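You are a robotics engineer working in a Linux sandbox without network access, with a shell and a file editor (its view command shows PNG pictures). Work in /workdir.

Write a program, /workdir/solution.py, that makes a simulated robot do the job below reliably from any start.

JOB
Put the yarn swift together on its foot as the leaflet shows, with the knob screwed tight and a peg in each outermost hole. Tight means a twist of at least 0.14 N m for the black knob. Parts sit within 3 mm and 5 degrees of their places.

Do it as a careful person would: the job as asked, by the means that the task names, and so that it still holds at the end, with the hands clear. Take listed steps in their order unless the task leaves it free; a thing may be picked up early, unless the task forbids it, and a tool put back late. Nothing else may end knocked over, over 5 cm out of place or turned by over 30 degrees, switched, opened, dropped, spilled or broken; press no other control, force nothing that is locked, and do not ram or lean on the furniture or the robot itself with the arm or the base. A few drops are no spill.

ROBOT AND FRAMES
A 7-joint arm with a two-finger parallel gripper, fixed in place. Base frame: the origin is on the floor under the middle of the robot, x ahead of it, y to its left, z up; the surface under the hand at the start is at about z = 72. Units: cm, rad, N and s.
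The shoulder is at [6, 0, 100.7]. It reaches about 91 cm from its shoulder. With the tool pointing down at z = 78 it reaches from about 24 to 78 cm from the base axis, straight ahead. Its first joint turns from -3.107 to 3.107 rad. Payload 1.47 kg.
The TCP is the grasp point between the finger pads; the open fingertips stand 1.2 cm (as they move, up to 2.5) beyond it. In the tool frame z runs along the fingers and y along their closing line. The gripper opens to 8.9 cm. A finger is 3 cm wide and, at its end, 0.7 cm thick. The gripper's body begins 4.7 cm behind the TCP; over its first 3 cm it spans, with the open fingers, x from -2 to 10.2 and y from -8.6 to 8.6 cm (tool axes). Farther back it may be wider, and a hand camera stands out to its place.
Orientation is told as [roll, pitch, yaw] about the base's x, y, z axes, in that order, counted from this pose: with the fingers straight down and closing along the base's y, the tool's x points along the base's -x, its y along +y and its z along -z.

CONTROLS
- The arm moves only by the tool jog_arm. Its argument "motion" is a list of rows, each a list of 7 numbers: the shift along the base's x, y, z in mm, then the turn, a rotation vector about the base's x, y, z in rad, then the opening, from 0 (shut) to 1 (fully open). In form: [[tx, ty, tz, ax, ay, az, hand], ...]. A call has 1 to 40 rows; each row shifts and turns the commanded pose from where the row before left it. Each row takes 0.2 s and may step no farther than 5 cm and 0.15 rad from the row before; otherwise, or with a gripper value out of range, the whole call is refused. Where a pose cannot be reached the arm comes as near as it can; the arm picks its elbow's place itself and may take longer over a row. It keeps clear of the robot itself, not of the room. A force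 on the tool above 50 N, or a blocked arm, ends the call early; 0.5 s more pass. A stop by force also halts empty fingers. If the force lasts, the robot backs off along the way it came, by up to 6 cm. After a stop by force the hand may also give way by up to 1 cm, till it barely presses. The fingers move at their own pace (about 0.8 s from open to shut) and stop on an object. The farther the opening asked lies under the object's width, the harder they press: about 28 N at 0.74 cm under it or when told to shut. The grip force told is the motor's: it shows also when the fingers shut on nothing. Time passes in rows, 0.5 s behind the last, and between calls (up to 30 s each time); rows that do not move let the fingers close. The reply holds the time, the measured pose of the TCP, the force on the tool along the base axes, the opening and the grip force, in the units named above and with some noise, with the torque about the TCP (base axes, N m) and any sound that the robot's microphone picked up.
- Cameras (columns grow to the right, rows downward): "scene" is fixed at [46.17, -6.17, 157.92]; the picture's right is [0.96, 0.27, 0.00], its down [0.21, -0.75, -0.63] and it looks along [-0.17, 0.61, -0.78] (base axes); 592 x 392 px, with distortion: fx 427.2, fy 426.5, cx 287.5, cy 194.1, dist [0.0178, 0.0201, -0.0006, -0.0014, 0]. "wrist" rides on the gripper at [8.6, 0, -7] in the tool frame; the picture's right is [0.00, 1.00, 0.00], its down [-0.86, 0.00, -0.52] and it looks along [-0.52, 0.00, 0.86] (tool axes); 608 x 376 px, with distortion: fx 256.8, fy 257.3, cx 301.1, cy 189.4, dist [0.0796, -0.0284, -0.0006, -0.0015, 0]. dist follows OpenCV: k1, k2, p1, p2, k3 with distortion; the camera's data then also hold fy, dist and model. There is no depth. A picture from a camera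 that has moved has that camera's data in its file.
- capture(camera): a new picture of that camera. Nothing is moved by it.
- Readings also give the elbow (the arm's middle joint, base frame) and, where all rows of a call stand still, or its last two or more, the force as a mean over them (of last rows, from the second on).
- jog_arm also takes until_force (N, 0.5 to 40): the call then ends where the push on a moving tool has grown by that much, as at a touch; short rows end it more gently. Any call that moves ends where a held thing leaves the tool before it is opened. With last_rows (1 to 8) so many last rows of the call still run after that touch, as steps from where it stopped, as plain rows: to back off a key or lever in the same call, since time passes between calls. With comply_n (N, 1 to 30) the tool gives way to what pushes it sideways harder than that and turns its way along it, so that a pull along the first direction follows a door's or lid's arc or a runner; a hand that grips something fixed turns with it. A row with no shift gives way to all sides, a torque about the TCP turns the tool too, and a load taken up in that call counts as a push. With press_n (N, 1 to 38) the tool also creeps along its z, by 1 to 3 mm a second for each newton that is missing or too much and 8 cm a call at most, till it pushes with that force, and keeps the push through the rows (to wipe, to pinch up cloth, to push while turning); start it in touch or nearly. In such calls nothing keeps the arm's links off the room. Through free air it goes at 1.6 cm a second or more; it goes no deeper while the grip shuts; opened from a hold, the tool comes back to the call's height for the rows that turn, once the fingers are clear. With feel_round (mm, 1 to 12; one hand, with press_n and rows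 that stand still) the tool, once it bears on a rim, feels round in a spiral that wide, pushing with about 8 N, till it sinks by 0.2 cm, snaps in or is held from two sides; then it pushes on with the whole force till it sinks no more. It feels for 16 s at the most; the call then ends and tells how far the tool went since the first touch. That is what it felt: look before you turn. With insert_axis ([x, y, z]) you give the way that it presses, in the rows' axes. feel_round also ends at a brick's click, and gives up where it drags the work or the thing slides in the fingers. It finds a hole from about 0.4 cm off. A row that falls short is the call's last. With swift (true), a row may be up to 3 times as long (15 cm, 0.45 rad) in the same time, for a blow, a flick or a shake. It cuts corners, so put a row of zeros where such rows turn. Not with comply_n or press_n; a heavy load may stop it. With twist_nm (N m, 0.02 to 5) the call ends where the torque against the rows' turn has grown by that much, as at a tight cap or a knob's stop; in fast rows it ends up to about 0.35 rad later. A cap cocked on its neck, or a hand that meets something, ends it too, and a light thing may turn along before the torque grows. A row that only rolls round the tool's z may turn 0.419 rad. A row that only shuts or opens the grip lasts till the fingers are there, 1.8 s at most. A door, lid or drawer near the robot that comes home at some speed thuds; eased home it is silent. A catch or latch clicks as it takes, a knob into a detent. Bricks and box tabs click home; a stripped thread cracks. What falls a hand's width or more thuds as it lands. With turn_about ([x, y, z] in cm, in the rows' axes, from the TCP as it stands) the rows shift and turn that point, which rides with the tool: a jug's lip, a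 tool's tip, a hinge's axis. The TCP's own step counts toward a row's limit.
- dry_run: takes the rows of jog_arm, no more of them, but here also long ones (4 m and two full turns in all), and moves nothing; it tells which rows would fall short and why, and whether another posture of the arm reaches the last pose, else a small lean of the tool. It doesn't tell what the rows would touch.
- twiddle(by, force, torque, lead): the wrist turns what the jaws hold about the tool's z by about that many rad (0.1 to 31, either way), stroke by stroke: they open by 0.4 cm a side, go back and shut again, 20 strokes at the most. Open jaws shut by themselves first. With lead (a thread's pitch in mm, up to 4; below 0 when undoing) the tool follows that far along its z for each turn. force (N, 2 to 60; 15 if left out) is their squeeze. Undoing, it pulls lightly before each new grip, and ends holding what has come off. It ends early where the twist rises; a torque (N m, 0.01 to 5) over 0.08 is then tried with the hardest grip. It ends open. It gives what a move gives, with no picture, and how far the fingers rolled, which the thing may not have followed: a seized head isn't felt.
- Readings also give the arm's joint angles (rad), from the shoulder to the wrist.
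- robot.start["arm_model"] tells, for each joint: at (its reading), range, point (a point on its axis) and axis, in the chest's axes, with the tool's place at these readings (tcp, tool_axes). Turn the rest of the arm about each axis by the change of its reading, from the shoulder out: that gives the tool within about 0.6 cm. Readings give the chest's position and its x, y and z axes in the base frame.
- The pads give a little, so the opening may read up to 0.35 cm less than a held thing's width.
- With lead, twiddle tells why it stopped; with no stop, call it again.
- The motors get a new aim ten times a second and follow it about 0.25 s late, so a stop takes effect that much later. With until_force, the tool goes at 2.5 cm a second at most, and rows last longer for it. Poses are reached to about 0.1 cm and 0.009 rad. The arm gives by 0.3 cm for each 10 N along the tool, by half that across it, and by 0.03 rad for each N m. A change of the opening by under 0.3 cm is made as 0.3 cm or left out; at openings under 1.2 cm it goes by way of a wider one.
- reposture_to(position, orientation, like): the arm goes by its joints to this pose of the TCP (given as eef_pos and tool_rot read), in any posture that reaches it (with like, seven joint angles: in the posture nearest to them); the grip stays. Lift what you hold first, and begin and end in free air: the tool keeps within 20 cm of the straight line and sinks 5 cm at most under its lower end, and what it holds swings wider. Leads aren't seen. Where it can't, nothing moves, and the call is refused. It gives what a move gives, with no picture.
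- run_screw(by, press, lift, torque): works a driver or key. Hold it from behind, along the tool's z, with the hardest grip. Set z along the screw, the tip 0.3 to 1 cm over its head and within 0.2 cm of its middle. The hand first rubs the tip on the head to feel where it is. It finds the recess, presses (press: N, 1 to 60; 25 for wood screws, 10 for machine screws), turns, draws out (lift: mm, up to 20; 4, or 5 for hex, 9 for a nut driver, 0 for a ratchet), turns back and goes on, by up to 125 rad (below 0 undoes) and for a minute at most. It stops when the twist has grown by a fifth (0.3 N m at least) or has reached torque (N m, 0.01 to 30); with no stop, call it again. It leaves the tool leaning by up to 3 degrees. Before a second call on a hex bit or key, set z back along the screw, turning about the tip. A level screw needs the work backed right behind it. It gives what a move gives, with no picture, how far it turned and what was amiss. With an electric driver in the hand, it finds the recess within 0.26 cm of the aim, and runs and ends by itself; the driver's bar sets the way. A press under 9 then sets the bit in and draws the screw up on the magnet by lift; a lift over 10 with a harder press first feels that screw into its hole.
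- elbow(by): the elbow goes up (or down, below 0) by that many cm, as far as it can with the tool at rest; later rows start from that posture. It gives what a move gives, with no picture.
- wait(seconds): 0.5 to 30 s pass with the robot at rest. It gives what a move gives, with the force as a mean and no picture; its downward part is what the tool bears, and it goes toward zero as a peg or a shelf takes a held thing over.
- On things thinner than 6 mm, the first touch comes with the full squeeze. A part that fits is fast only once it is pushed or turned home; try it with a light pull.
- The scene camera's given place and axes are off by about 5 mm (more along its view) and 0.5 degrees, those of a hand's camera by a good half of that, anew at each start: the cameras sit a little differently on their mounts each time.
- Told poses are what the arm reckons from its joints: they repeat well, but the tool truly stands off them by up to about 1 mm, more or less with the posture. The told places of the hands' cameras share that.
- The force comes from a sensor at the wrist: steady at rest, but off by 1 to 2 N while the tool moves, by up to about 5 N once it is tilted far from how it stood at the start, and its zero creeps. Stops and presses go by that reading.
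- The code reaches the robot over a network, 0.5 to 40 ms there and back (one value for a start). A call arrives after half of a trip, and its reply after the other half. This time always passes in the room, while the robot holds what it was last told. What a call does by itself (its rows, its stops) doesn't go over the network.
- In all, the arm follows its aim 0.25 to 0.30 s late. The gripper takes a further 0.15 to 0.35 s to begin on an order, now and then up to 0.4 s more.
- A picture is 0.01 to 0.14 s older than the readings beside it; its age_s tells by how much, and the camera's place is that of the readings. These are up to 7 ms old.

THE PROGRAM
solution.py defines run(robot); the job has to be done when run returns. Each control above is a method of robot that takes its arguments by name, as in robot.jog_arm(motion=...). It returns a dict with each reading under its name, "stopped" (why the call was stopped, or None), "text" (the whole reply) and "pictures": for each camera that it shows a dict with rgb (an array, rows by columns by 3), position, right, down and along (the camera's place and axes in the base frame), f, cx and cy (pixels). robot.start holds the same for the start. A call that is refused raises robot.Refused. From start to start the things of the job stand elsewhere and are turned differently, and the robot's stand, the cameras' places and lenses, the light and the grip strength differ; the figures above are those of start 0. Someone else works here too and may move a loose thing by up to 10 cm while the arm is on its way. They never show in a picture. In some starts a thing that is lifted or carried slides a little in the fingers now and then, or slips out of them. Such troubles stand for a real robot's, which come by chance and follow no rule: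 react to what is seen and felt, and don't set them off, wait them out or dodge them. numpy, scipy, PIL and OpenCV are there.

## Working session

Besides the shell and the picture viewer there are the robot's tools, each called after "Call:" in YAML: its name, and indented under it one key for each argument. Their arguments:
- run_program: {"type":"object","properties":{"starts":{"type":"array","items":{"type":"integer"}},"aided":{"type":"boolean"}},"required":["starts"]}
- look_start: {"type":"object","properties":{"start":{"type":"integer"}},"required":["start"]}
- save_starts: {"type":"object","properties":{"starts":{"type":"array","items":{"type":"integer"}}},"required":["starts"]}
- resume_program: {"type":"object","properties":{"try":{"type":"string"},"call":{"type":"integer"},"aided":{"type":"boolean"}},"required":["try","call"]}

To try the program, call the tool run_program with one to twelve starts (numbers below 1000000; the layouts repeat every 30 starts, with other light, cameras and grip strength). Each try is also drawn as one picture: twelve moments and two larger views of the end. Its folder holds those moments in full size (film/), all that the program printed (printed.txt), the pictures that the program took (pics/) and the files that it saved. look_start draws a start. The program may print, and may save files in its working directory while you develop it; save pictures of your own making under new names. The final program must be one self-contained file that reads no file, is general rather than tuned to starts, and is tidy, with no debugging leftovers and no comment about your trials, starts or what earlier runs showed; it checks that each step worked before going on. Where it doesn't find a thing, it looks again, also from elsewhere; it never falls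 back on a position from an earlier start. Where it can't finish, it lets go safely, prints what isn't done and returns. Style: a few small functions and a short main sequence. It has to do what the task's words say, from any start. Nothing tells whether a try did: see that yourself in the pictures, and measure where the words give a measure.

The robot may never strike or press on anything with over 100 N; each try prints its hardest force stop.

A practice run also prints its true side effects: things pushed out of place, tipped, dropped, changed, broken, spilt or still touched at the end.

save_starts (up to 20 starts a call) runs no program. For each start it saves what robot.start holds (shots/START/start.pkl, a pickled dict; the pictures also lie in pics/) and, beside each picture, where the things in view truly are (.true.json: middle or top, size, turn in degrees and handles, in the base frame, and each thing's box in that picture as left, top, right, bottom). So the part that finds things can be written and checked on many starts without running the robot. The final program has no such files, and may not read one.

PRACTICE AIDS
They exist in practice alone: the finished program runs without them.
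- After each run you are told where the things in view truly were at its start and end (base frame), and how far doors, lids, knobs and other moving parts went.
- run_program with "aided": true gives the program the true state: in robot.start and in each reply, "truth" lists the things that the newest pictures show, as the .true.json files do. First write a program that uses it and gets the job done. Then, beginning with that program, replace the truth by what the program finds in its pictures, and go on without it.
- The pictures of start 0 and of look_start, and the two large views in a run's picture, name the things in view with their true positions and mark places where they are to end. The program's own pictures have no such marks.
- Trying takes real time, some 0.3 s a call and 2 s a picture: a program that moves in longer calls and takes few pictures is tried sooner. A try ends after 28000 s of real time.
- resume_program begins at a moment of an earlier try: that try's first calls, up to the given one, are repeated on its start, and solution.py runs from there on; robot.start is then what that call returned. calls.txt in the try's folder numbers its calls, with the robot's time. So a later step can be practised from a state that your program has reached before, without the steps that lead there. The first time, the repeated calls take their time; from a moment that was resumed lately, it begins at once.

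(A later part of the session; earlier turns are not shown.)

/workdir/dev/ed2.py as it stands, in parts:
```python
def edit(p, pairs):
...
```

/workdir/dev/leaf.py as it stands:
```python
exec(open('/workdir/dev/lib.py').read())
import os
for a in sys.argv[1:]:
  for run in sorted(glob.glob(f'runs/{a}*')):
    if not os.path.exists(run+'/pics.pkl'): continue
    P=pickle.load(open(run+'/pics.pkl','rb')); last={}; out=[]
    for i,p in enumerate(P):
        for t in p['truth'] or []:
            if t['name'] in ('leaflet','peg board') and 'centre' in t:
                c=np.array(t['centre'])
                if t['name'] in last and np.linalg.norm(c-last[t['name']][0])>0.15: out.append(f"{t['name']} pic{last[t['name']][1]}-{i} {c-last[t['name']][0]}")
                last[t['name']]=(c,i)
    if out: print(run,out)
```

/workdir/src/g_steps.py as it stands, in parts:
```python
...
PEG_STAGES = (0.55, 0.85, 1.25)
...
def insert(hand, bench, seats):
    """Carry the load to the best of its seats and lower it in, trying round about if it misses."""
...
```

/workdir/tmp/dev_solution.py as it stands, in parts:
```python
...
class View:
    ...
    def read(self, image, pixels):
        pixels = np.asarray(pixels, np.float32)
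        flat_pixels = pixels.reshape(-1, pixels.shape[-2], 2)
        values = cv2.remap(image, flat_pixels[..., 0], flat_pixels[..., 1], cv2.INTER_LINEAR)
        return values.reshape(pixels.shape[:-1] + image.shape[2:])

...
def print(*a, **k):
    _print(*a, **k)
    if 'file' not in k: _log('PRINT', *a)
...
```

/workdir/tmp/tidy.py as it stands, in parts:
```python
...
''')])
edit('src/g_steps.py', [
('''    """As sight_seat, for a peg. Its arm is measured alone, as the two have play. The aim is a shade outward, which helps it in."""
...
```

```bash
cd /workdir && cat src/*.py | sed -n 1000,1560p
```

```text
def sight_pegs(bench):
    """The pegs in the block. If too few show clearly there, also those that lie, stand on the cross or lean on it."""
    views, standing = bench.views, partial(find_standing_pegs, bench.views, bench.foot)
    seated = [Part("peg", bench.cross @ peg.pose) for peg in of_kind(bench.fitted, "peg")]
    fits = borne_out("peg", standing(flat(PEG_IN_BLOCK * UP)), views)
    pegs = distinct(seated + [peg for peg, share in fits if share > 0.6])
    if len(pegs) < KIT["peg"]:
        leaning = [Pose(TABLE * UP, turn(0.38 * heading(bench.cross.angle + k * np.pi / 2))) for k in range(4)]
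        guesses = sum(map(standing, [flat(CROSS_TOP * UP)] + leaning), find_fallen("peg", views, bench.foot))
        pegs = distinct(pegs + best_first(fits + borne_out("peg", guesses, views, astray=True)))
    return pegs[len(seated):KIT["peg"]]


def sight(kind, bench):
    """The loose parts of a kind that the last overviews show."""
    views, foot = bench.views, bench.foot
    if kind == "peg":
        return sight_pegs(bench)
    if kind in ARMS:
        on_its_side = borne_out(kind, find_fallen(kind, views, foot), views, astray=True)
        return best_first(borne_out(kind, find_arm(kind, views, foot), views) + on_its_side)[:1]
    return [part for part, _ in borne_out(kind, find_discs(kind, views, foot)[:3], views)][:1]


def sight_cross(bench, views):
    """Measure the spindle's place and how the arms on it have turned."""
    foot, share = measure("foot", bench.foot, views, [0.1, 0.1, 0, 0, 0, 0], 0.3)
    cross = flat(at_height((foot if share > 0.3 else bench.foot).at, SEAT["dark"]), bench.cross.angle)
    arms = len(of_kind(bench.fitted, *ARMS))
    if arms:
        cross, share = measure("dark" if arms == 1 else "cross", cross, views, [0.03, 0.03, 0, 0, 0, 0.2])
    if share > 0.4:
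        bench.cross = cross


def is_seated(bench, part):
    """Whether the last overviews show a part in its seat. The arms have some play, which shifts the pegs' holes."""
    seat, (play, rock) = bench.cross @ part.pose, (0.3, 0.6) if part.kind == "peg" else (0.1, 0.3)
    pose, share = measure(part.kind, seat, bench.views, [play, play, 0.5, 0.02, 0.02, 0.02 * (part.kind in ARMS)])
    return share > 0.45 and apart(pose.at, seat.at) < 3 * play and abs(pose.at[2] - seat.at[2]) < rock


def survey(hand, bench, in_work=None):
    """Find the leaflet, the cross and all loose parts, and see which seats of the kind in work are filled.

    While something is missing, look again from elsewhere. A missing peg may yet show when the others are gone.
    """
    for attempt in range(4):
        bench.views = overviews(hand, bench, attempt)
        bench.leaflet = find_leaflet(bench.views, bench.foot) or bench.leaflet
        expected = [Part(in_work, seats_at(in_work, point)[0]) for point in PLACES.get(in_work, [])]
        bench.fitted = [part for part in bench.fitted if part.kind != in_work] + expected
        if of_kind(bench.fitted, *ARMS):
            for angle in find_cross(bench.views, bench.foot):
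                bench.cross = flat(bench.cross.at, bench.cross.angle + wrapped(angle - bench.cross.angle, np.pi))
            sight_cross(bench, bench.views)
        bench.fitted = [part for part in bench.fitted if part not in expected or is_seated(bench, part)]
        for view in bench.views:
            view.hide(leaflet_corners(bench.leaflet))
            for arm in of_kind(bench.fitted, *ARMS):
                view.hide((bench.cross @ arm.pose).place(BAR[abs(BAR[:, 0]) == ARM_HALF]))
        bench.loose = [part for kind in KIT if len(of_kind(bench.fitted, kind)) < KIT[kind]
                       for part in sight(kind, bench)]
        in_block = [peg.pose.at for peg in of_kind(bench.loose, "peg") if not peg.astray]
        if in_work != "peg" and len(in_block) >= len(bench.sockets):
            bench.sockets = in_block
        missing = [kind for kind in KIT if len(of_kind(bench.loose + bench.fitted, kind)) < KIT[kind]]
        if not missing:
            return
    if missing != ["peg"] or not of_kind(bench.loose, "peg"):
        raise Stuck("not found: " + ", ".join(missing))


def seek_foot(hand):
    """The foot as the scene camera shows it; failing that, swing the arm round and look with both cameras."""
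    foot, outward = find_foot(View(hand.robot.start["pictures"]["scene"])), bearing(hand.pose.at - SHOULDER)
    for aside in (0.0, 0.7, -0.7):
        if foot is None:
            hand.swing_over(SHOULDER + 45 * heading(outward + aside))
            foot = find_foot(hand.look()) or find_foot(View(hand.robot.capture(camera="scene")["pictures"]["scene"]))
    if foot is None:
        raise Stuck("not found: foot")
    return foot


def get_bearings(hand):
    """Find the foot and the leaflet, and calibrate the wrist camera."""
    bench = Bench(seek_foot(hand))
    hand.swing_over(bench.foot.at)
    for attempt in range(4):
        views = overviews(hand, bench, attempt)
        bench.foot = measure("foot", find_foot(views[1]) or bench.foot, views, [1, 1, 0, 0, 0, 0], 1.2)[0]
        bench.leaflet = find_leaflet(views, bench.foot)
        if bench.leaflet is None:
            continue
        for view in views:
            view.hide(leaflet_corners(bench.leaflet))
        arms = {kind: pose for kind in ARMS for pose in find_arm(kind, views, bench.foot)}
        if not arms:
            continue
        nearest = min(arms.values(), key=lambda arm: apart(arm.at, SHOULDER))
        outward = bearing(nearest.at - SHOULDER)
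        for facing in outward + np.array([-np.pi / 2, 0, np.pi / 2]):
            views.append(look_from(hand, bench, tool(nearest.at - 6 * heading(outward) + 21 * UP, facing)))
        hand.mount, misfit_px = calibrate(views, arms)
        bench.foot, share = measure("foot", bench.foot, views, [1, 1, 0, 0, 0, 0], 1.0)
        if misfit_px < 0.5 and share > 0.5:
            bench.cross = flat(at_height(bench.foot.at, SEAT["dark"]))
            return bench
    raise Stuck("the foot, the leaflet or the arms are not to be made out")


# ------------------------------------------------------------------ taking and fitting parts

IN_HAND = {"washer": [0.3, 0.3, 0.3, 0, 0, 0], "knob": [0.3, 0.3, 0.1, 0, 0, 0], "peg": [0.1, 0.05, 0.2, 0.05, 0.05, 0],
           **dict.fromkeys(ARMS, [0.5, 0.05, 0.4, 0, 0.07, 0.005])}
PEG_AS_GRIPPED = [0.08, 0.06, 0.02, 0.03, 0.03, 0]
# Heights above its seat: where a part meets its mate, and under which it has passed every edge.
ENTRY = {"washer": 3.5, "dark": 3.0, "pale": 2.1, "knob": 1.1, "peg": TENON}
CLEAR = {"washer": 0.8, "dark": 0.6, "pale": 0.5}
PEG_STAGES = (0.55, 0.85, 1.25)
# Offsets to try, with x toward the camera. An arm's place in the fingers is least sure along its length.
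RINGS = np.array([radius * heading(a) for radius, count in ((0.0, 2), (0.08, 2), (0.16, 6), (0.32, 12))
                  for a in np.linspace(0, 2 * np.pi, count, endpoint=False)])
SEARCH = {"washer": RINGS, "knob": RINGS[:3], "peg": RINGS, **dict.fromkeys(ARMS, RINGS * (-2, 1, 1))}


def approach(hand, bench, part, seats=None):
    """Measure a loose part from both sides and check it from just above. Returns the grip and that last picture."""
    grip = best_grip(bench, part, seats)[1]
    if grip is None:
        raise Trouble(f"no room to take the {part.kind}")
    views = [look_from(hand, bench, grip.raised(10).nudged([0, side, 0, 0, 0, 0])) for side in (-7, 7)]
    part.pose, share = measure_loose(part, views, 0.6)
    grip = best_grip(bench, part, seats)[1]
    if share < 0.4 or grip is None:
        raise Trouble(f"the {part.kind} is not where it was")
    hand.opening = HOLD[part.kind][2]
    travel(hand, bench, grip.raised(LAST_LOOK))
    view = hand.look()
    if measure(part.kind, part.pose, [view], 0.1 * np.array(ON_TABLE[part.kind]), 0.3)[1] < 0.35:
        raise Trouble(f"the {part.kind} has moved")
    return grip, view


def pick(hand, bench, part, seats=None):
    """Take a loose part and lift it off. Beside a fallen peg, the fingertips may come down on the board."""
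    grip = approach(hand, bench, part, seats)[0]
    if hand.lower(grip, force=5.0, step=0.3) and not (part.astray and hand.pose.at[2] < grip.at[2] + 0.3):
        raise Trouble(f"the fingers met something at the {part.kind}")
    hand.open_to(0.0)
    if abs(hand.width - WIDTH[part.kind]) > 0.35:
        hand.open_to(HOLD[part.kind][2])
        raise Trouble(f"the fingers missed the {part.kind}")
    bench.loose.remove(part)
    hand.load = in_fingers(hand.pose, part)
    hand.as_gripped, hand.taken_from = hand.load.pose, hand.held
    hand.move(hand.pose.raised(3.0), step=1.0)


def upper_side(view, arm):
    """Where the face that belongs on top points, of an arm on its side. The dark arm's notch is in that face."""
    upper_edge = np.array([[[x, ARM_WIDTH / 2, z] for x in np.arange(-3.0, 3.1, 0.4)] for z in (0.45, 1.35)])
    colours = view.read(view.rgb, view.project(arm.pose.place(upper_edge)))
    wood = np.median(colours[:, [0, 1, 2, -3, -2, -1]], axis=1, keepdims=True)
    cut = np.linalg.norm(colours[:, 6:10] - wood, axis=2).mean(1)
    return arm.pose.axes[:, 2] * (1 if (cut[1] > cut[0]) == (arm.kind == "dark") else -1)


def tip_over(hand, bench, arm):
    """Lay flat an arm that has fallen on its side: roll it over its lower edge, so far that it topples."""
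    away = -upper_side(approach(hand, bench, arm)[1], arm)
    edge = flat(at_height(arm.pose.place(ARM_HEIGHT / 2 * UP) + ARM_HEIGHT / 2 * away, TABLE), bearing(away))
    grips = [tool([-ARM_HEIGHT / 2, along, 1.6 + fingertip(ARM_HEIGHT)], side * np.pi / 2)
             for along in (-5, 5, -10, 10, -14, 14) for side in (-1, 1)]
    ways = [[edge.nudged([0, 0, 0.2 * roll, 0, roll, 0]) @ grip for roll in np.linspace(0, 0.8, 5)] for grip in grips]
    way = best_way(bench, hand.opening, bench.obstacles(but=arm), ways)
    travel(hand, bench, way[0].raised(3.0))
    if hand.lower(way[0]):
        raise Trouble(f"the fingers met something at the {arm.kind}")
    hand.open_to(0.0)
    if abs(hand.width - ARM_HEIGHT) < 0.35:
        hand.follow(way, 0.3, until_force=8.0)
    hand.open_to(hand.width + 0.9)
    hand.move(hand.pose.nudged([0, 0, -3.0, 0, 0, 0]), step=0.3)


def sight_load(hand, view):
    """Measure how the part sits in the fingers, where it may have slid."""
    kind = hand.load.kind
    fits = [measure(kind, guess, [view], IN_HAND[kind], 0.7) for guess in (hand.pose @ hand.as_gripped, hand.held)]
    pose, share = max(fits, key=lambda fit: round(fit[1], 1))
    if share > 0.3:
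        hand.load.pose = hand.pose.inverse() @ pose


def held_peg(hand, view):
    """Where the peg in the fingers is: as it was gripped, as it was last seen, or else slid far up."""
    gripped, views = hand.pose @ hand.as_gripped, [view.whole()]
    fits = [measure("peg", gripped, views, IN_HAND["peg"], 0.7)]
    if fits[0][1] < 0.8:
        fits.append(measure("peg", hand.held, views, IN_HAND["peg"], 0.4))
        for x, up in product((-1, 0, 1), range(1, 6)):
            pose, share = measure("peg", gripped.nudged([x, 0, up, 0, 0, 0]), views, IN_HAND["peg"], 0.7)
            fits.append((pose, share - 0.15))
    return max(fits, key=lambda fit: fit[1])[0]


def sight_seat(hand, bench, seat):
    """Hold the load over its seat and measure both in one picture. Returns the seat's place in the room."""
    travel(hand, bench, (bench.cross @ seat @ hand.load.pose.inverse()).raised(HOVER[hand.load.kind]))
    view = hand.look()
    sight_load(hand, view)
    sight_cross(bench, [view])
    return bench.cross @ seat


def check_peg(hand, view):
    """A peg that has slid in the fingers cannot be aimed, for the camera does not tell how low it hangs."""
    seen = hand.pose.inverse() @ held_peg(hand, view)
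    if np.linalg.norm(seen.at - hand.as_gripped.at) > 0.28:
        hand.load.pose = seen
        raise Trouble("the peg has slid in the fingers")


def look_down_hole(hand, bench, seat):
    """A picture from where the held peg hangs over its seat, but does not cover the hole."""
    hover = (seat @ hand.load.pose.inverse()).raised(HOVER["peg"])
    travel(hand, bench, Pose(hover.at - 1.2 * heading(tool_angles(hover)[0]), hover.axes))
    return hand.look()


def centred_on_hole(view, seat):
    hole = centre_hole(view, seat.at + TENON * UP, np.eye(3))
    return Pose(hole - TENON * UP, seat.axes) if apart(hole, seat.at) < 0.5 else seat


def sight_hole(hand, bench, seat):
    """As sight_seat, for a peg. Its arm is measured alone, as the two have play. A shade outward helps the peg in."""
    view = look_down_hole(hand, bench, bench.cross @ seat)
    check_peg(hand, view)
    pose, share = measure("peg", hand.pose @ hand.as_gripped, [view.whole()], PEG_AS_GRIPPED, 0.4)
    if share > 0.3:
        seen = hand.pose.inverse() @ pose
        hand.load.pose = Pose(seen.at + (hand.as_gripped.at - seen.at) * [0.5, 0, 0.5], seen.axes)
    to_arm = flat(0 * UP, bearing(seat.at))
    arm, share = measure("pale", bench.cross @ to_arm, [view], [0.1, 0.1, 0, 0, 0, 0.2])
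    if share > 0.4:
        bench.cross = arm @ to_arm.inverse()
    hole = centred_on_hole(view, bench.cross @ seat)
    return Pose(hole.at + 0.02 * heading(bearing(hole.at - bench.cross.at)), hole.axes)


def let_go(hand):
    """Slacken the grip first, so that the load settles between the pads and does not bounce."""
    opening = HOLD[hand.load.kind][2]
    hand.open_to(hand.width - 0.1)
    hand.open_to(opening)


def sink(hand, goal):
    """Lower the load until it is at goal or gets no farther. Returns how high above goal it stays."""
    height = hand.held.at[2] - goal.at[2]
    for _ in range(4):
        before, touched = height, hand.lower(hand.pose.raised(-height), force=3.0)
        height = hand.held.at[2] - goal.at[2]
        if not touched or not 0.15 < height < before - 0.15:
            break
    return height


def slip_on(hand, goal):
    """Slide the washer or an arm down the spindle, which has a step in it."""
    kind = hand.load.kind
    for _ in range(3):
        height = sink(hand, goal)
        if not CLEAR[kind] < height < ENTRY[kind] - 0.5:
            return height < CLEAR[kind]
        hand.feel_round(1.5)
    return False


def set_on_thread(hand, goal):
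    """Lower the knob over the spindle's tip. Caught on top of that, it stays 4 mm higher."""
    highest = KNOB_ON_THREAD + 0.2 - goal.at[2]
    if sink(hand, goal) > highest:
        hand.feel_round(3.0)
    return sink(hand, goal) < highest and hand.is_held()


def guide_in(hand, goal, hub):
    """Lower a peg in stages, watching its arm. That yields to the least push, and tosses pegs if it springs back."""
    arm, level = flat(hub, bearing(goal.at - hub)), hand.look_past_peg()
    check_peg(hand, level)
    for depth in PEG_STAGES:
        hand.lower(hand.pose.raised(CROSS_TOP - depth - hand.held.at[2]), force=2.5, step=0.08)
        sag = sag_between(level, hand.look_past_peg(), arm)
        if sag > 0.2 and depth < PEG_STAGES[-1]:
            return False
    if sag > 0.25:
        hand.move(hand.pose.raised(sag), step=0.05)
    return True


def insert(hand, bench, seats):
    """Carry the load to the best of its seats and lower it in, trying round about if it misses."""
    kind, seat = hand.load.kind, best_seat(bench, hand.load, seats)[1]
    for offset in SEARCH[kind]:
        goal = (sight_hole if kind == "peg" else sight_seat)(hand, bench, seat)
        goal.at += flat(0 * UP, tool_angles(hand.pose)[0]).place(offset)
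        hand.bring(goal.raised(ENTRY[kind] + 0.4))
        lower_in = {"knob": set_on_thread, "peg": partial(guide_in, hub=bench.cross.at)}.get(kind, slip_on)
        if lower_in(hand, goal):
            let_go(hand)
            return
        hand.move(hand.pose.raised(goal.at[2] + ENTRY[kind] + 0.6 - hand.held.at[2]), step=0.1)
    raise Trouble(f"the {kind} does not find its seat")


def tighten(hand, bench):
    """Screw the knob down from straight above until the twist rises."""
    knob = Part("knob", flat(at_height(bench.cross.at, KNOB_ON_THREAD)))
    grip = grip_at(knob, tool_angles(hand.pose)[0], 0.0)
    hand.move(grip, step=0.5)
    hand.move(grip)
    for _ in range(5):
        hand.order("twiddle", by=15.0, force=15.0, torque=TIGHT, lead=1.25)
        hand.opening = HOLD["knob"][2]
        if hand.width < WIDTH["knob"] - 0.7:
            raise Trouble("the knob is not on the spindle")
        if "torque asked" in (hand.reading["stopped"] or ""):
            return
    raise Stuck("the knob does not come tight")


def is_filled(bench, hole):
    return any(apart(hole, peg.pose.at) < 1 for peg in of_kind(bench.fitted, "peg"))


def next_hole(bench):
    """An empty outermost hole: opposite a lone peg, so that the cross stays level, and the one by the block last."""
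    holes = PLACES["peg"]
    last = np.argmin(apart(bench.cross.place(holes), np.mean(bench.sockets, axis=0)))
    filled = [is_filled(bench, hole) for hole in holes]
    empty = [k for k in (last + np.array([1, 3, 2, 0])) % 4 if not filled[k]]
    return holes[max(empty, key=lambda k: filled[(k + 2) % 4])]


def fit(hand, bench, kind):
    """Take a part of a kind and set it in; or else make one ready to be taken."""
    loose = sorted(of_kind(bench.loose, kind), key=lambda part: (part.pose.is_fallen, -best_grip(bench, part)[0]))
    first, ready = loose[0], [part for part in loose if not part.astray]
    hemmed_in = [peg for peg in loose if ready and is_hemmed_in(bench, peg)]
    if hemmed_in:
        return rake_out(hand, bench, hemmed_in[0], ready[0])
    awkward = kind == "knob" or kind == "peg" and (first.pose.is_fallen or best_grip(bench, first)[0] < 0)
    if awkward and uncover(hand, bench, first):
        return
    if first.astray:
        return (stand_up if kind == "peg" else tip_over)(hand, bench, first)
    seats = seats_at(kind, next_hole(bench) if kind == "peg" else PLACES[kind][0])
    pick(hand, bench, max(ready, key=lambda part: best_grip(bench, part, seats)[0]), seats)
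    insert(hand, bench, seats)
    if kind == "knob":
        tighten(hand, bench)


def cross_merit(bench, angle, wanted):
    """How well a cross at this angle keeps clear of pegs and loose arms and lets the hand get at a wanted part."""
    both = [Part(kind, seats_at(kind, 0 * UP)[0]) for kind in ARMS]
    trial = replace(bench, cross=flat(bench.cross.at, angle), fitted=both + of_kind(bench.fitted, "knob", "peg"),
                    loose=of_kind(bench.loose, "peg", "knob"))
    arms = np.vstack([arm.bulk(trial.cross) for arm in both])
    to_pegs = min([gaps(arms, peg.bulk())[0].min() for peg in upright(bench.loose)], default=9.0)
    dark = both[0].bulk(trial.cross)
    to_pale = min([gaps(dark, pale.bulk())[0].min() for pale in of_kind(bench.loose, "pale")], default=9.0)
    farther = apart(trial.cross.place(hole_points("cross")), SHOULDER).max() - apart(bench.foot.at, SHOULDER)
    to_wanted = min(best_grip(trial, wanted)[0] / 0.7, gaps(arms, wanted.bulk())[0].min() / 2) if wanted else 1.0
    return min(to_pegs / 3, to_pale / 1.5, to_wanted, 1.0) + 0.01 * to_pegs - 0.02 * (farther - 12)


def best_cross(bench, knob):
    return max((cross_merit(bench, angle, knob), angle) for angle in np.radians(np.arange(0, 180, 7.5)))


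def swing_cross(hand, bench, angle):
    """Turn the cross, which spins freely, with an arm between the open fingers; best with one that bears no peg."""
    hand.opening = HOLD["pale"][2]
    hub = bench.cross.raised(0.5 + fingertip(hand.opening)).at

    def arc(hole, radius, flip):
        play = np.sign(angle - bench.cross.angle) * (hand.opening - ARM_WIDTH) / 2 / radius
        angles = bearing(hole) + np.linspace(bench.cross.angle, angle + play, 8)
        return [tool(hub + radius * heading(a), a + flip) for a in angles]

    bare = [arc(hole, HOLES[-2], flip) for hole in PLACES["peg"] for flip in (0, np.pi) if not is_filled(bench, hole)]
    near_hub = [arc(hole, HOLES[-3], np.pi) for hole in PLACES["peg"]]
    way = best_way(bench, hand.opening, replace(bench, fitted=[]).obstacles(), bare, near_hub)
    travel(hand, bench, way[0].raised(3.0))
    if hand.lower(way[0]) or hand.follow(way, 0.3, until_force=5.0):
        raise Trouble("the cross does not turn")
    bench.cross = flat(bench.cross.at, angle)


def uncover(hand, bench, part):
    """Swing the cross if it keeps the hand from a part, but past no standing peg. Returns whether it was swung."""
    now = bench.cross.angle
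    angles, least = [now], min(cross_merit(bench, now, None), 0.4)
    if cross_merit(bench, now, part) < 0.5:
        for side in (-1, 1):
            swing = now + side * np.radians(range(10, 91, 5))
            angles += takewhile(lambda a: cross_merit(bench, a, None) > least, swing)
    best = max(angles, key=lambda a: cross_merit(bench, a, part) - 0.1 * abs(a - now) - 0.2 * (a != now))
    if best != now:
        swing_cross(hand, bench, best)
    return best != now


def free_spot(bench, size, distances):
    """The middle of a patch of bare table of this radius, at one of the distances from the foot, between the arms."""
    spots = [at_height(bench.cross.place(distance * heading(angle)), TABLE) for distance in distances
             for angle in np.radians([a + b for a in (45, 135, 225, 315) for b in (-12, 0, 12)])]
    disc = np.array([size * share * heading(angle) for share in (0.33, 0.67, 1.0) for angle in SPINS[::3]])

    def merit(spot):
        table, seen = np.sum([view.sample(["table"], spot + disc) for view in bench.views], axis=0)
        room = gaps(Part("knob", flat(spot)).bulk(), bench.obstacles())[0].min()
        to_leaflet = -bench.leaflet.local(spot)[0] - size
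        bare = table.sum() / max(seen.sum(), 1)
        return 10 * bare + 0.3 * min(room, to_leaflet - 1.5, size + 0.5) - 0.02 * apart(spot, SHOULDER)

    return max(spots, key=merit)


def put_in_block(hand, bench, socket):
    for _ in range(3):
        view = look_down_hole(hand, bench, socket)
        hand.load.pose = hand.pose.inverse() @ held_peg(hand, view)
        hole = centred_on_hole(view, socket)
        hand.bring(hole.raised(TENON + 0.8))
        if sink(hand, hole) > 0.5:
            hand.feel_round(3.0)
        if hand.held.at[2] < hole.at[2] + 0.5:
            return


def put_down(hand, bench, spot):
    """Set the load down at a pose."""
    if hand.load.kind == "peg" and not spot.is_fallen:
        put_in_block(hand, bench, spot)
    else:
        travel(hand, bench, (spot @ hand.load.pose.inverse()).raised(3.0))
        sink(hand, spot)
    let_go(hand)


def stand_up(hand, bench, peg):
    """Put a stray peg back into the block. If the grip is unfit for that, lay it where there is more room."""
    pick(hand, bench, peg)
    grip, spot = hand.load.pose.inverse(), free_spot(bench, 8.0, range(22, 29, 2))
    as_it_lay = flat(peg.pose.place(PEG_LENGTH / 2 * UP) - PEG_RADIUS * UP).inverse() @ hand.taken_from
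    stood = [Part("peg", flat(socket, spin)) for socket in bench.sockets for spin in SPINS]
    laid = [Part("peg", flat(spot, spin) @ as_it_lay) for spin in SPINS if as_it_lay.is_fallen]
    standing = [[peg.pose @ grip, peg.pose.raised(HOVER["peg"]) @ grip] for peg in stood if not bench.covers(peg)]
    lying = [[peg.pose @ grip, grip_at(peg, *slant)] for peg in laid if not bench.covers(peg) for slant in slants(peg)]
    put_down(hand, bench, best_way(bench, HOLD["peg"][2], bench.obstacles(), standing, lying)[0] @ hand.load.pose)


def is_hemmed_in(bench, peg):
    """Whether a peg lies so near the foot that the hand has no room for it, however the cross stands."""
    return peg.pose.is_fallen and max(apart(peg.pose.place([0 * UP, PEG_LENGTH * UP]), bench.foot.at)) < 15.0


def rake_out(hand, bench, peg, rake):
    """Roll a fallen peg away from the foot with the tip of another."""
    away = np.cross(UP, peg.pose.axes[:, 2])
    away *= np.sign(away @ (peg.pose.at - bench.foot.at))
    behind = [Part("peg", flat(at_height(peg.pose.place(along * UP) - 1.5 * away, TABLE + 0.3)))
              for along in (5.0, 0.6, PEG_HEAD)]
    start = max(behind, key=lambda tip: min(apart(tip.pose.at, bench.foot.at), 6.9)
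                + 0.01 * cross_merit(bench, bench.cross.angle, tip))
    if uncover(hand, bench, start):
        return
    pick(hand, bench, rake)
    stroke, grip = 15.0 - (start.pose.at - bench.foot.at) @ away, hand.load.pose.inverse()
    ways = [[flat(start.pose.at + length * away, spin) @ grip for length in (0, stroke, stroke - 2)] for spin in SPINS]
    way = best_way(bench, HOLD["peg"][2], replace(bench, fitted=of_kind(bench.fitted, "knob", "peg")).obstacles(), ways)
    travel(hand, bench, way[0].raised(8.0))
    if not hand.lower(way[0], force=2.5):
        hand.follow(way, 0.3, until_force=3.0)


def move_aside(hand, bench, part):
    pick(hand, bench, part)
    put_down(hand, bench, Pose(free_spot(bench, 4.5, range(11, 20, 2)), hand.held.axes))


def free_hand(hand, bench):
    """Put back what the hand still holds, or else lower it until it bears on something; then draw the hand up."""
    with suppress(Trouble):
        if hand.load:
            put_down(hand, bench, hand.taken_from)
    with suppress(Trouble):
        if hand.load:
            sink(hand, flat(at_height(hand.held.at, TABLE)))
            let_go(hand)
    hand.follow([hand.pose.raised(4.0)], step=1.0)


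def attempt(step, hand, bench, what):
    """Run a step, and leave the hand empty and clear whatever comes of it."""
    try:
        step(hand, bench, what)
    except Trouble as trouble:
        print(f"{trouble}; looking again")
    finally:
        free_hand(hand, bench)


def lay_out_cross(hand, bench):
    """Choose how the cross is to stand; move the knob aside if it would be in the way."""
    best_merit, best_angle = best_cross(bench, None)
    for _ in range(3):
        knob = of_kind(bench.loose, "knob")[0]
        merit, angle = best_cross(bench, knob)
        if merit > min(0.8, best_merit - 0.1):
            break
        bench.cross = flat(bench.cross.at, best_angle)
        attempt(move_aside, hand, bench, knob)
        survey(hand, bench)
    bench.cross = flat(bench.cross.at, angle)


def fit_all(hand, bench, kind):
    """Fit the parts of a kind until the pictures show them seated."""
    for _ in range(4 * KIT[kind] + 4):
        attempt(fit, hand, bench, kind)
        survey(hand, bench, kind)
        if len(of_kind(bench.fitted, kind)) == KIT[kind]:
            return
    raise Stuck(f"the {kind} does not go into its place")


def run(robot):
    hand, to_fit = Hand(robot), list(KIT)
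    try:
        bench = get_bearings(hand)
        survey(hand, bench)
        for kind in KIT:
            if kind == "dark":
                lay_out_cross(hand, bench)
            fit_all(hand, bench, kind)
            to_fit.remove(kind)
        print("The swift is put together.")
    except (Stuck, Trouble) as cause:
        print(f"Not done: {', '.join(to_fit)} ({cause})")
```

```bash
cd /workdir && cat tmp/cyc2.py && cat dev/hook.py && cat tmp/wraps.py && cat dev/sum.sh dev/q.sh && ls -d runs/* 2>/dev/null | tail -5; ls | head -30
```

```text
import numpy as np, time
HS = [0.05, 0.3, 0.55]; N = 600
def run(robot):
    rng = np.random.default_rng(int(time.time())); t0 = time.time()
    seat = np.array(robot.start['eef_pos']) - [0.02, 0.02, 0.29]; pos = np.array(robot.start['eef_pos']); done = {}
    def go(goal, w, rows=1, more=2):
        nonlocal pos
        step = (goal - pos) * 10 / rows if goal is not None else np.zeros(3)
        r = robot.jog_arm(motion=[[*step, 0, 0, 0, w / 8.88]] * rows + [[0] * 6 + [w / 8.88]] * more)
        pos = np.array(r['eef_pos']); return r, 'thud' in r['text']
    def state():
        T = robot.capture(camera="wrist")["truth"]
        return [(t['centre'], t['tilt']) for t in T if t['name'] == 'swift peg' and t['centre'][2] != 73.3], [t['foot_top_z'] for t in T if 'swift arm' in t['name']]
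    go(None, 1.62); go(None, 2.8)
    for i in range(N):
        h = HS[i % len(HS)]; ev = None
        go(seat, 2.8); r, thud = go(None, 0.0)
        if thud or abs(r['gripper_width'] - 1.7) > .2: ev = 'grip'
        if not ev:
            r, thud = go(seat + [*rng.normal(0, .025, 2), h], 0.0, 3); hh = pos[2] - seat[2]
            if thud or abs(r['gripper_width'] - 1.7) > .2: ev = 'lift'
        if not ev:
            time.sleep(rng.uniform(0, .4)); r, thud = go(None, r['gripper_width'] - .1); r2, thud2 = go(None, 2.8)
            if thud or thud2: ev = f'release {thud} {thud2} {r["gripper_width"]}'
        done[h] = done.get(h, 0) + 1
        if ev or i % 30 == 29:
            s = state()
            if ev or len(s[0]) < 3 or any(abs(c[2] - 83) > .25 or t > 3 for c, t in s[0]): print('EVENT', i, ev, h, round(hh, 2), s); break
    print(done, round(time.time() - t0), state())


# ---- practice only: logging
import pickle as _pk, time as _tm, traceback as _tb
_LOG = open('log.txt', 'w'); _PICS = []; _S = {'truth': {}, 'n': 0}
np.set_printoptions(suppress=True, linewidth=220, precision=2)
def _log(*a): print(*a, file=_LOG, flush=True)
class _Rec:
    def __init__(s, r): s.r = r; s.start = r.start; s.Refused = r.Refused; s.last = r.start
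    def __getattr__(s, name):
        def call(**k):
            r = getattr(s.r, name)(**k); _S['n'] += 1
            if name == 'capture':
                p = r['pictures'][k['camera']]; h = _S.get('hand')
                _PICS.append(dict(pic={**p, 'rgb': cv2.imencode('.png', p['rgb'])[1]}, reading={a: b for a, b in s.last.items() if a not in ('pictures', 'text')}, truth=r.get('truth'), n=_S['n'], mount=h.mount.copy(),
                                  load=None if h.load is None else (h.load.kind, h.load.pose.at.copy(), h.load.pose.axes.copy())))
                _S['truth'] = r.get('truth') or []
                _log(f"  [{_S['n']}] pic {len(_PICS) - 1}", s.last['eef_pos'], s.last['tool_rot'])
            else:
                s.last = r; extra = [l for l in r['text'].split('\n') if l.startswith('heard')]
                if r['stopped'] or extra or name != 'jog_arm' or k.get('until_force') or k.get('press_n'):
                    _log(f"  [{_S['n']}] {name} t={r['clock']}", r['eef_pos'], 'F', r['contact_force'], 'w', r['gripper_width'], (r['stopped'] or '').replace('the force on the tool changed by as much as was asked', 'TOUCH').split('; the commanded')[0][:110], extra or '', r.get('fingers rolled', ''), r.get('the tool went since the first touch', ''))
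            return r
        return call
_NAME = {'washer': 'brass washer', 'knob': 'black knob', 'dark': 'dark swift arm', 'pale': 'pale swift arm', 'peg': 'swift peg', 'cross': 'dark swift arm'}
_MID = {'washer': .25, 'knob': 1.0, 'dark': .9, 'pale': .9, 'peg': 5.0, 'cross': .9}
def _vs(kind, pose):
    T = [t for t in _S['truth'] if t['name'] == _NAME.get(kind) and 'yaw' in t]
    if not T: return ''
    c = pose.place([0, 0, _MID[kind]]); t = min(T, key=lambda t: np.linalg.norm(c - t['centre']))
    a = '' if kind in SHAPE else f" dyaw {np.degrees(wrapped(pose.angle - np.radians(t['yaw'] + 90), np.pi)):.1f}"
    return f"| err {c - t['centre']}{a} truetilt {t['tilt']}"
def _wrap(name, show):
    f = globals()[name]
    def g(*a, **k):
        if show is None: _log(name, *[x for x in a if isinstance(x, str)], *[x.kind for x in a if isinstance(x, Part)])
        r = f(*a, **k)
        if show and not (name == 'measure' and _S.get('quiet')): _log('   ', name, show(r, *a, **k))
        return r
    globals()[name] = g
_wrap('measure', lambda r, kind, pose, views, *a: f"{kind} {r[0].at} ang {np.degrees(r[0].angle):.1f} tilt {np.degrees(r[0].tilt):.1f} moved {r[0].at - pose.at} share {r[1]:.2f} views {len(views)} {_vs(kind, r[0])}")
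_wrap('calibrate', lambda r, *a: r)
_wrap('best_cross', lambda r, *a: np.round(r, 2))
_wrap('find_cross', lambda r, *a: np.degrees(r))
_wrap('is_seated', lambda r, b, p: f'{r} {p.kind}')
for _n in ('survey', 'tip_over', 'stand_up', 'pick', 'insert', 'tighten', 'put_down'): _wrap(_n, None)
_sight = sight
def sight(kind, *a):
    _S['quiet'] = True; r = _sight(kind, *a); _S['quiet'] = False
    _log('    sight', kind, *[f"{p.pose.at}{' ASTRAY t%.0f' % np.degrees(p.pose.tilt) if p.astray else ''} {_vs(kind, p.pose)[5:].split('truetilt')[0]};" for p in r]); return r
_init = Hand.__init__
def _hinit(s, r): _init(s, r); _S['hand'] = s
Hand.__init__ = _hinit
_lg = let_go
def let_go(hand): _log('    let_go', hand.load.kind, hand.held.at, 'F', hand.reading['contact_force']); _lg(hand)
_di = guide_in
def guide_in(hand, goal, hub):
    look = hand.look_past_peg
    def spy():
        v = look(); T = [t for t in _S['truth'] if 'yaw' in t]
        _log('      peg at', hand.held.at - goal.at, 'face', round(np.degrees(wrapped(tool_angles(hand.pose)[0] - bearing(goal.at - hub)))), 'arms', [t['foot_top_z'] for t in T if 'arm' in t['name']], 'pegs', [(t['centre'][2], t['tilt']) for t in T if t['name'] == 'swift peg' and t['centre'][2] != 77.5]); return v
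    hand.look_past_peg = spy; r = _di(hand, goal, hub); del hand.look_past_peg; _log('    drop_in', r); return r
_wrap('sag_between', lambda r, *a: f'{r:.2f}')
_wrap('centred_on_hole', lambda r, view, seat: f'{r.at} shift {r.at - seat.at} {r is seat}')
_wrap('sight_hole', lambda r, hand, bench, seat: f"{r.at} shift {r.at - (bench.cross @ seat).at}")
_wrap('sight_seat', lambda r, hand, bench, seat: f"{r.at} shift {r.at - (bench.cross @ seat).at}")
_fa = fit_all
def fit_all(hand, bench, kind): _pk.dump((hand.mount, _dump(bench)), open(f"state_{kind}.pkl", 'wb')); _log('STATE', kind, _S['n']); _fa(hand, bench, kind)
def _dump(b): d = lambda p: (p.at, p.axes); return d(b.foot), d(b.cross), d(b.leaflet), [(p.kind, d(p.pose)) for p in b.loose], [(p.kind, d(p.pose)) for p in b.fitted]
def _load(robot, path):
    hand = Hand(robot); hand.mount, s = _pk.load(open(path, 'rb'))
    b = Bench(*[Pose(*x) for x in s[:3]], *[[Part(k, Pose(*x)) for k, x in l if k != 'block'] for l in s[3:]]); b.sockets = [p.pose.at for p in upright(b.loose)]
    return hand, b
_run = run; _print = print
def print(*a, **k):
    _print(*a, **k)
    if 'file' not in k: _log('PRINT', *a)
def run(robot):
    t0 = _tm.time()
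    try: _run(_Rec(robot))
    except Exception: _log(_tb.format_exc()); raise
    finally:
        _pk.dump(_PICS, open('pics.pkl', 'wb')); _log('real', round(_tm.time() - t0), 'cpu', round(_tm.process_time()), 'calls', _S['n'], 'pics', len(_PICS))
_wrap('swing_cross', lambda r, hand, bench, angle: np.degrees(angle))

_wrap('best_way', lambda r, *a: (r[0].at, tool_angles(r[0])))
_ap = approach
def approach(hand, bench, part, seats=None):
    r = _ap(hand, bench, part, seats)
    if part.pose.is_fallen: _log('    grip', np.round(rating(bench, r[0], 2.8, bench.obstacles(but=part)), 2), 'lean', np.round(tool_angles(r[0])[1], 1), 'h', np.round(part.pose.local(r[0].at)[2], 1))
    return r
#!/bin/bash
cd /workdir; date; python dev/pegs.py $1 | sed 's/ 0.0 0.0(/(/g; s/ 0.0(/(/g; s/The swift is put togethe/DONE/; s/([-0-9.]*)([-0-9.]*) OK//g; s/the peg has slid in the /slid/g'; python dev/leaf.py $1
for r in runs/$1_*; do echo -n "${r##*start}:$(sed -n '/STATE washer/,/STATE peg/p' $r/log.txt | grep '^pick\|sight_seat\|sank\|swing_cross\|put_down' | sed 's/^pick \(.\).*/ \1/; s/.*sight_seat.*/./; s/.*sank.*/f/; s/.*swing_cross.*/ SWING/; s/put_down/P/' | tr -d '\n') | "; done; echo
#!/bin/bash
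grep 'PRINT\|^stand_up\|^rake\|swing_cross\|thud\|drop_in False\|sight peg\|TOUCH\|Error\|DROPPED' /workdir/runs/$1/log.txt | sed 's/stopped in row [0-9]*: //; s/  */ /g; s/jog_arm //; s/\] \[[^]]*\] ;/]/g' | uniq | cut -c1-110 | tail -${2:-40}
runs/105_start75
runs/106_start75
runs/107_start75
runs/108_start75
runs/109_start75
__pycache__
data
dev
pics
runs
shots
solution.py
src
start0
tmp
```

```bash
cd /workdir && sed 's/^HS = .*/HS = [-0.1, -0.2]; N = 60/' tmp/cyc2.py > solution.py && head -3 solution.py
```

```text
import numpy as np, time
HS = [-0.1, -0.2]; N = 60
def run(robot):
```

Call:
resume_program:
  try: "102_start75"
  call: 345
  aided: true

```text
start 75: the program ran to its end; ended at 1131 s after 146 calls; force stops 0; side effects: none; picture: runs/110_start75/film.png
truly, at the start (base frame, cm): brass washer middle [43.6, 16.1, 73.4], turned -41.0 degrees; dark swift arm middle [20.7, 53.7, 72.9], turned -47.0 degrees; pale swift arm middle [15.1, 59.3, 72.9], turned -39.0 degrees; swift peg middle [56.0, 27.7, 77.5], turned -41.0 degrees; swift peg middle [53.1, 30.2, 77.5], turned -41.0 degrees; swift peg middle [53.6, 24.8, 77.5], turned -41.0 degrees; swift peg middle [50.7, 27.3, 77.5], turned -41.0 degrees; black knob middle [42.4, 39.9, 73.0], turned -28.0 degrees
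truly, at the end (base frame, cm): brass washer middle [34.3, 37.1, 77.5], turned 10.0 degrees; dark swift arm middle [34.3, 37.1, 78.6], turned 16.0 degrees; pale swift arm middle [34.3, 37.1, 78.6], turned -73.0 degrees; swift peg middle [47.8, 20.4, 73.3], turned -114.0 degrees; swift peg middle [16.5, 43.1, 72.9], turned 7.0 degrees; swift peg middle [30.0, 52.7, 83.0], turned -75.0 degrees; swift peg middle [38.7, 21.5, 83.0], turned -47.0 degrees; black knob middle [34.3, 37.1, 80.6], turned -89.0 degrees; peg board middle [46.5, 19.5, 73.0], turned -41.0 degrees; leaflet middle [57.0, 52.4, 85.3], turned -44.0 degrees
truly, parts that move: light switch rocker turns from -7 (shut) to 7 (open) degrees: 7 at the start, 7 to 7 on the way, 7 at the end
EVENT 28 grip -0.1 -0.21 ([([16.5, 43.1, 72.9], 90), ([30.0, 52.7, 83.0], 0), ([38.7, 21.5, 83.0], 0)], [[77.7, 79.5], [77.7, 79.5]])
{-0.1: 15, -0.2: 14} 244 ([([16.5, 43.1, 72.9], 90), ([30.0, 52.7, 83.0], 0), ([38.7, 21.5, 83.0], 0)], [[77.7, 79.5], [77.7, 79.5]])
```

```bash
cd /workdir && cat tmp/src_098/*.py > solution.py && md5sum solution.py
```

```text
d7ac8f0d692656bc4d5a2df4c29761bd  solution.py
```

```bash
cd /workdir && md5sum solution.py; ls runs/110_start75; tail -8 runs/110_start75/calls.txt | cut -c1-260; echo; tail -6 runs/108_start75/calls.txt | cut -c1-260; cat dev/pegs.py
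```

```text
d7ac8f0d692656bc4d5a2df4c29761bd  solution.py
calls.txt
film
film.png
pics
printed.txt
solution.py
484 1122.8 s jog_arm
485 1124.4 s jog_arm
486 1126.3 s jog_arm
487 1127.9 s jog_arm
488 1129.1 s jog_arm
489 1130.7 s jog_arm
490 1130.7 s capture
491 1130.7 s capture

386 965.9 s jog_arm
387 967.5 s jog_arm
388 968.7 s jog_arm
389 970.5 s jog_arm
390 970.5 s capture
391 970.5 s capture
import re,sys,glob
for run in sorted(glob.glob(f'/workdir/runs/{sys.argv[1]}*')):
    L=open(run+'/log.txt').read().split('STATE peg')[-1].split('\n'); out=[]; cur=''
    for l in L:
        m=re.search(r'peg at \[(.*?)\] face (\S+) arms (.*) pegs (.*)',l)
        if m:
            arms=eval(m[3]); sag=max([77.7-a[0] for a in arms]+[0]); 
            if not cur: cur=f"f{m[2]}:"
            cur+=f" {sag:.1f}"
        if 'sag_between' in l: cur+='('+l.split()[-1]+')'
        if 'gauge' in l: out.append('g'+re.sub(' +',' ',l.split('gauge ')[1].split(' lean')[0]))
        if 'drop_in' in l: out.append(cur+(' OK' if 'True' in l else ' miss')); cur=''
        if 'PRINT' in l: out.append(l[6:30])
        if 'heard' in l: out.append('HEARD'+l.split('heard')[1][:12])
    print(run.split('_')[-1], ' | '.join(out))
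```

```bash
cd /workdir && ls runs | sed 's/_.*//' | sort | uniq -c | tail -25 | tr '\n' ' '; grep -h 'peg at\|let_go peg\|sag_between' runs/092_start253/log.txt | cut -c1-200
```

```text
      1 086       1 087       1 088       1 089      10 090       1 091      12 092      10 093       1 094       1 095       1 096       2 097      10 098      12 099       1 100       1 101       1 102       1 103       1 104       1 105       1 106       1 107       1 108       1 109       1 110       peg at [ 0.   -0.01  1.94] face 90 arms [[77.7, 79.5], [77.7, 79.5]] pegs [(84.9, 0)]
      peg at [-0.04 -0.01  0.87] face 90 arms [[77.7, 79.5], [77.7, 79.5]] pegs [(83.9, 0)]
    sag_between 0.03
      peg at [0.   0.   0.66] face 90 arms [[77.7, 79.5], [77.7, 79.5]] pegs [(83.7, 0)]
    sag_between -0.00
      peg at [0.01 0.   0.23] face 90 arms [[77.7, 79.5], [77.7, 79.5]] pegs [(83.2, 0)]
    sag_between -0.04
    let_go peg [51.96 41.5  78.23] F [-0.3, 0.0, 0.4]
      peg at [0.01 0.02 1.95] face -90 arms [[77.7, 79.5], [77.7, 79.5]] pegs [(83.0, 0), (85.0, 0)]
      peg at [-0.01  0.01  0.9 ] face -90 arms [[77.7, 79.5], [77.7, 79.5]] pegs [(83.0, 0), (83.9, 0)]
    sag_between -0.06
      peg at [ 0.02 -0.01  0.71] face -90 arms [[77.7, 79.5], [77.7, 79.5]] pegs [(83.0, 0), (83.7, 0)]
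    sag_between -0.01
      peg at [-0.05  0.06  0.15] face -90 arms [[77.7, 79.5], [77.7, 79.5]] pegs [(83.0, 0), (83.2, 0)]
    sag_between -0.00
    let_go peg [23.66 25.65 78.15] F [0.0, 0.0, 0.1]
      peg at [0.02 0.01 1.92] face -90 arms [[77.7, 79.5], [77.7, 79.5]] pegs [(84.9, 0), (83.0, 0), (83.0, 0)]
      peg at [-0.06 -0.02  1.02] face -90 arms [[77.7, 79.5], [77.7, 79.5]] pegs [(84.0, 0), (83.0, 0), (83.0, 0)]
    sag_between 0.01
      peg at [-0.05 -0.02  0.68] face -90 arms [[77.7, 79.5], [77.7, 79.5]] pegs [(83.7, 0), (83.0, 0), (83.0, 0)]
    sag_between -0.00
      peg at [-0.06 -0.04  0.15] face -90 arms [[77.7, 79.5], [77.7, 79.5]] pegs [(83.2, 0), (83.0, 0), (83.0, 0)]
    sag_between -0.01
    let_go peg [29.78 47.7  78.15] F [-0.3, 0.1, 0.3]
      peg at [-0.    0.03  1.9 ] face 90 arms [[77.6, 79.6], [77.7, 79.5]] pegs [(83.0, 0), (84.9, 0), (83.0, 0), (83.0, 0)]
      peg at [0.02 0.02 0.98] face 90 arms [[77.7, 79.5], [77.7, 79.5]] pegs [(83.0, 0), (84.0, 0), (83.0, 0), (83.0, 0)]
    sag_between -0.00
      peg at [0.03 0.03 0.67] face 90 arms [[77.6, 79.6], [77.7, 79.5]] pegs [(83.0, 0), (83.7, 0), (83.0, 0), (83.0, 0)]
    sag_between 0.02
      peg at [ 0.02 -0.    0.23] face 90 arms [[77.6, 79.6], [77.7, 79.5]] pegs [(83.0, 0), (83.3, 0), (83.0, 0), (83.0, 0)]
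    sag_between -0.01
    let_go peg [45.76 19.47 78.23] F [-0.4, -0.1, 0.2]
```

```bash
cd /workdir && cat > tmp/rel.py <<'E'
import re,glob,numpy as np
rows=[]
for run in sorted(glob.glob('runs/08[5-9]*')+glob.glob('runs/09*')+glob.glob('runs/10[0-4]*')):
    try: L=open(run+'/log.txt').read().split('\n')
    except: continue
    last=None; sag=None
    for l in L:
        m=re.search(r'peg at \[(.*?)\] face (\S+) arms (.*) pegs (.*)',l)
        if m: last=m
        if 'sag_between' in l: sag=float(l.split()[-1])
        if 'drop_in True' in l and last:
            h=float(last[1].split()[2]); arms=eval(last[3]); pegs=eval(last[4])
            z=max([p[0] for p in pegs if 82<p[0]<85] or [np.nan]); tip=max([77.7-a[0] for a in arms]+[0])
            rows.append((run[5:],h,z-83,tip,sag,sum(82<p[0]<85 for p in pegs)))
A=np.array([r[1:] for r in rows],float); print(len(A))
for k,n in enumerate(['told h','true h','arm tip','sag']): print(n,np.round(np.nanpercentile(A[:,k],[0,2,10,50,90,98,100]),2))
d=A[:,1]-A[:,0]; print('true-told',np.round(np.nanpercentile(d,[0,2,10,50,90,98,100]),2))
for n in range(1,5):
    s=A[A[:,4]==n]; print(n,len(s),np.round(s.mean(0),2),np.round(s.std(0),2), np.unique(np.round(s[:,2],1),return_counts=True))
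E
python tmp/rel.py
```

```text
160
told h [0.14 0.15 0.2  0.24 0.3  0.32 0.41]
true h [0.1  0.2  0.2  0.2  0.3  0.48 0.5 ]
arm tip [0.  0.  0.  0.  0.  0.  0.4]
sag [-0.07 -0.05 -0.03  0.02  0.07  0.11  0.15]
true-told [-0.13 -0.06 -0.04  0.    0.06  0.12  0.26]
1 41 [0.25 0.26 0.   0.01 1.  ] [0.03 0.05 0.   0.04 0.  ] (array([0.]), array([41]))
2 42 [0.24 0.25 0.   0.03 2.  ] [0.04 0.07 0.02 0.04 0.  ] (array([0. , 0.1]), array([41,  1]))
3 43 [0.25 0.26 0.01 0.03 3.  ] [0.05 0.07 0.06 0.04 0.  ] (array([0. , 0.4]), array([42,  1]))
4 34 [0.24 0.24 0.   0.01 4.  ] [0.04 0.07 0.02 0.03 0.  ] (array([0. , 0.1]), array([33,  1]))
```

```bash
cd /workdir && python - <<'E'
import sys; sys.path.insert(0,'dev'); from ed2 import edit
edit('src/g_steps.py', [
("PEG_STAGES = (0.55, 0.85, 1.25)\n", "PEG_STAGES = (0.55, 0.88, 1.38)  # depths; the last leaves the peg a hair above its seat, neither dropped nor pressed\nMOST_SAG = 0.2\n"),
("        if sag > 0.2 and depth < PEG_STAGES[-1]:", "        if sag > MOST_SAG and depth < PEG_STAGES[-1]:"),
("    if sag > 0.25:\n", "    if sag > MOST_SAG:\n"),
])
E
awk 'length>120{print FILENAME": "FNR}' src/*.py; dev/build.sh dev tmp/wraps.py; mkdir -p tmp/src_111 && cp src/*.py tmp/src_111/
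```

```text
1647 solution.py
```

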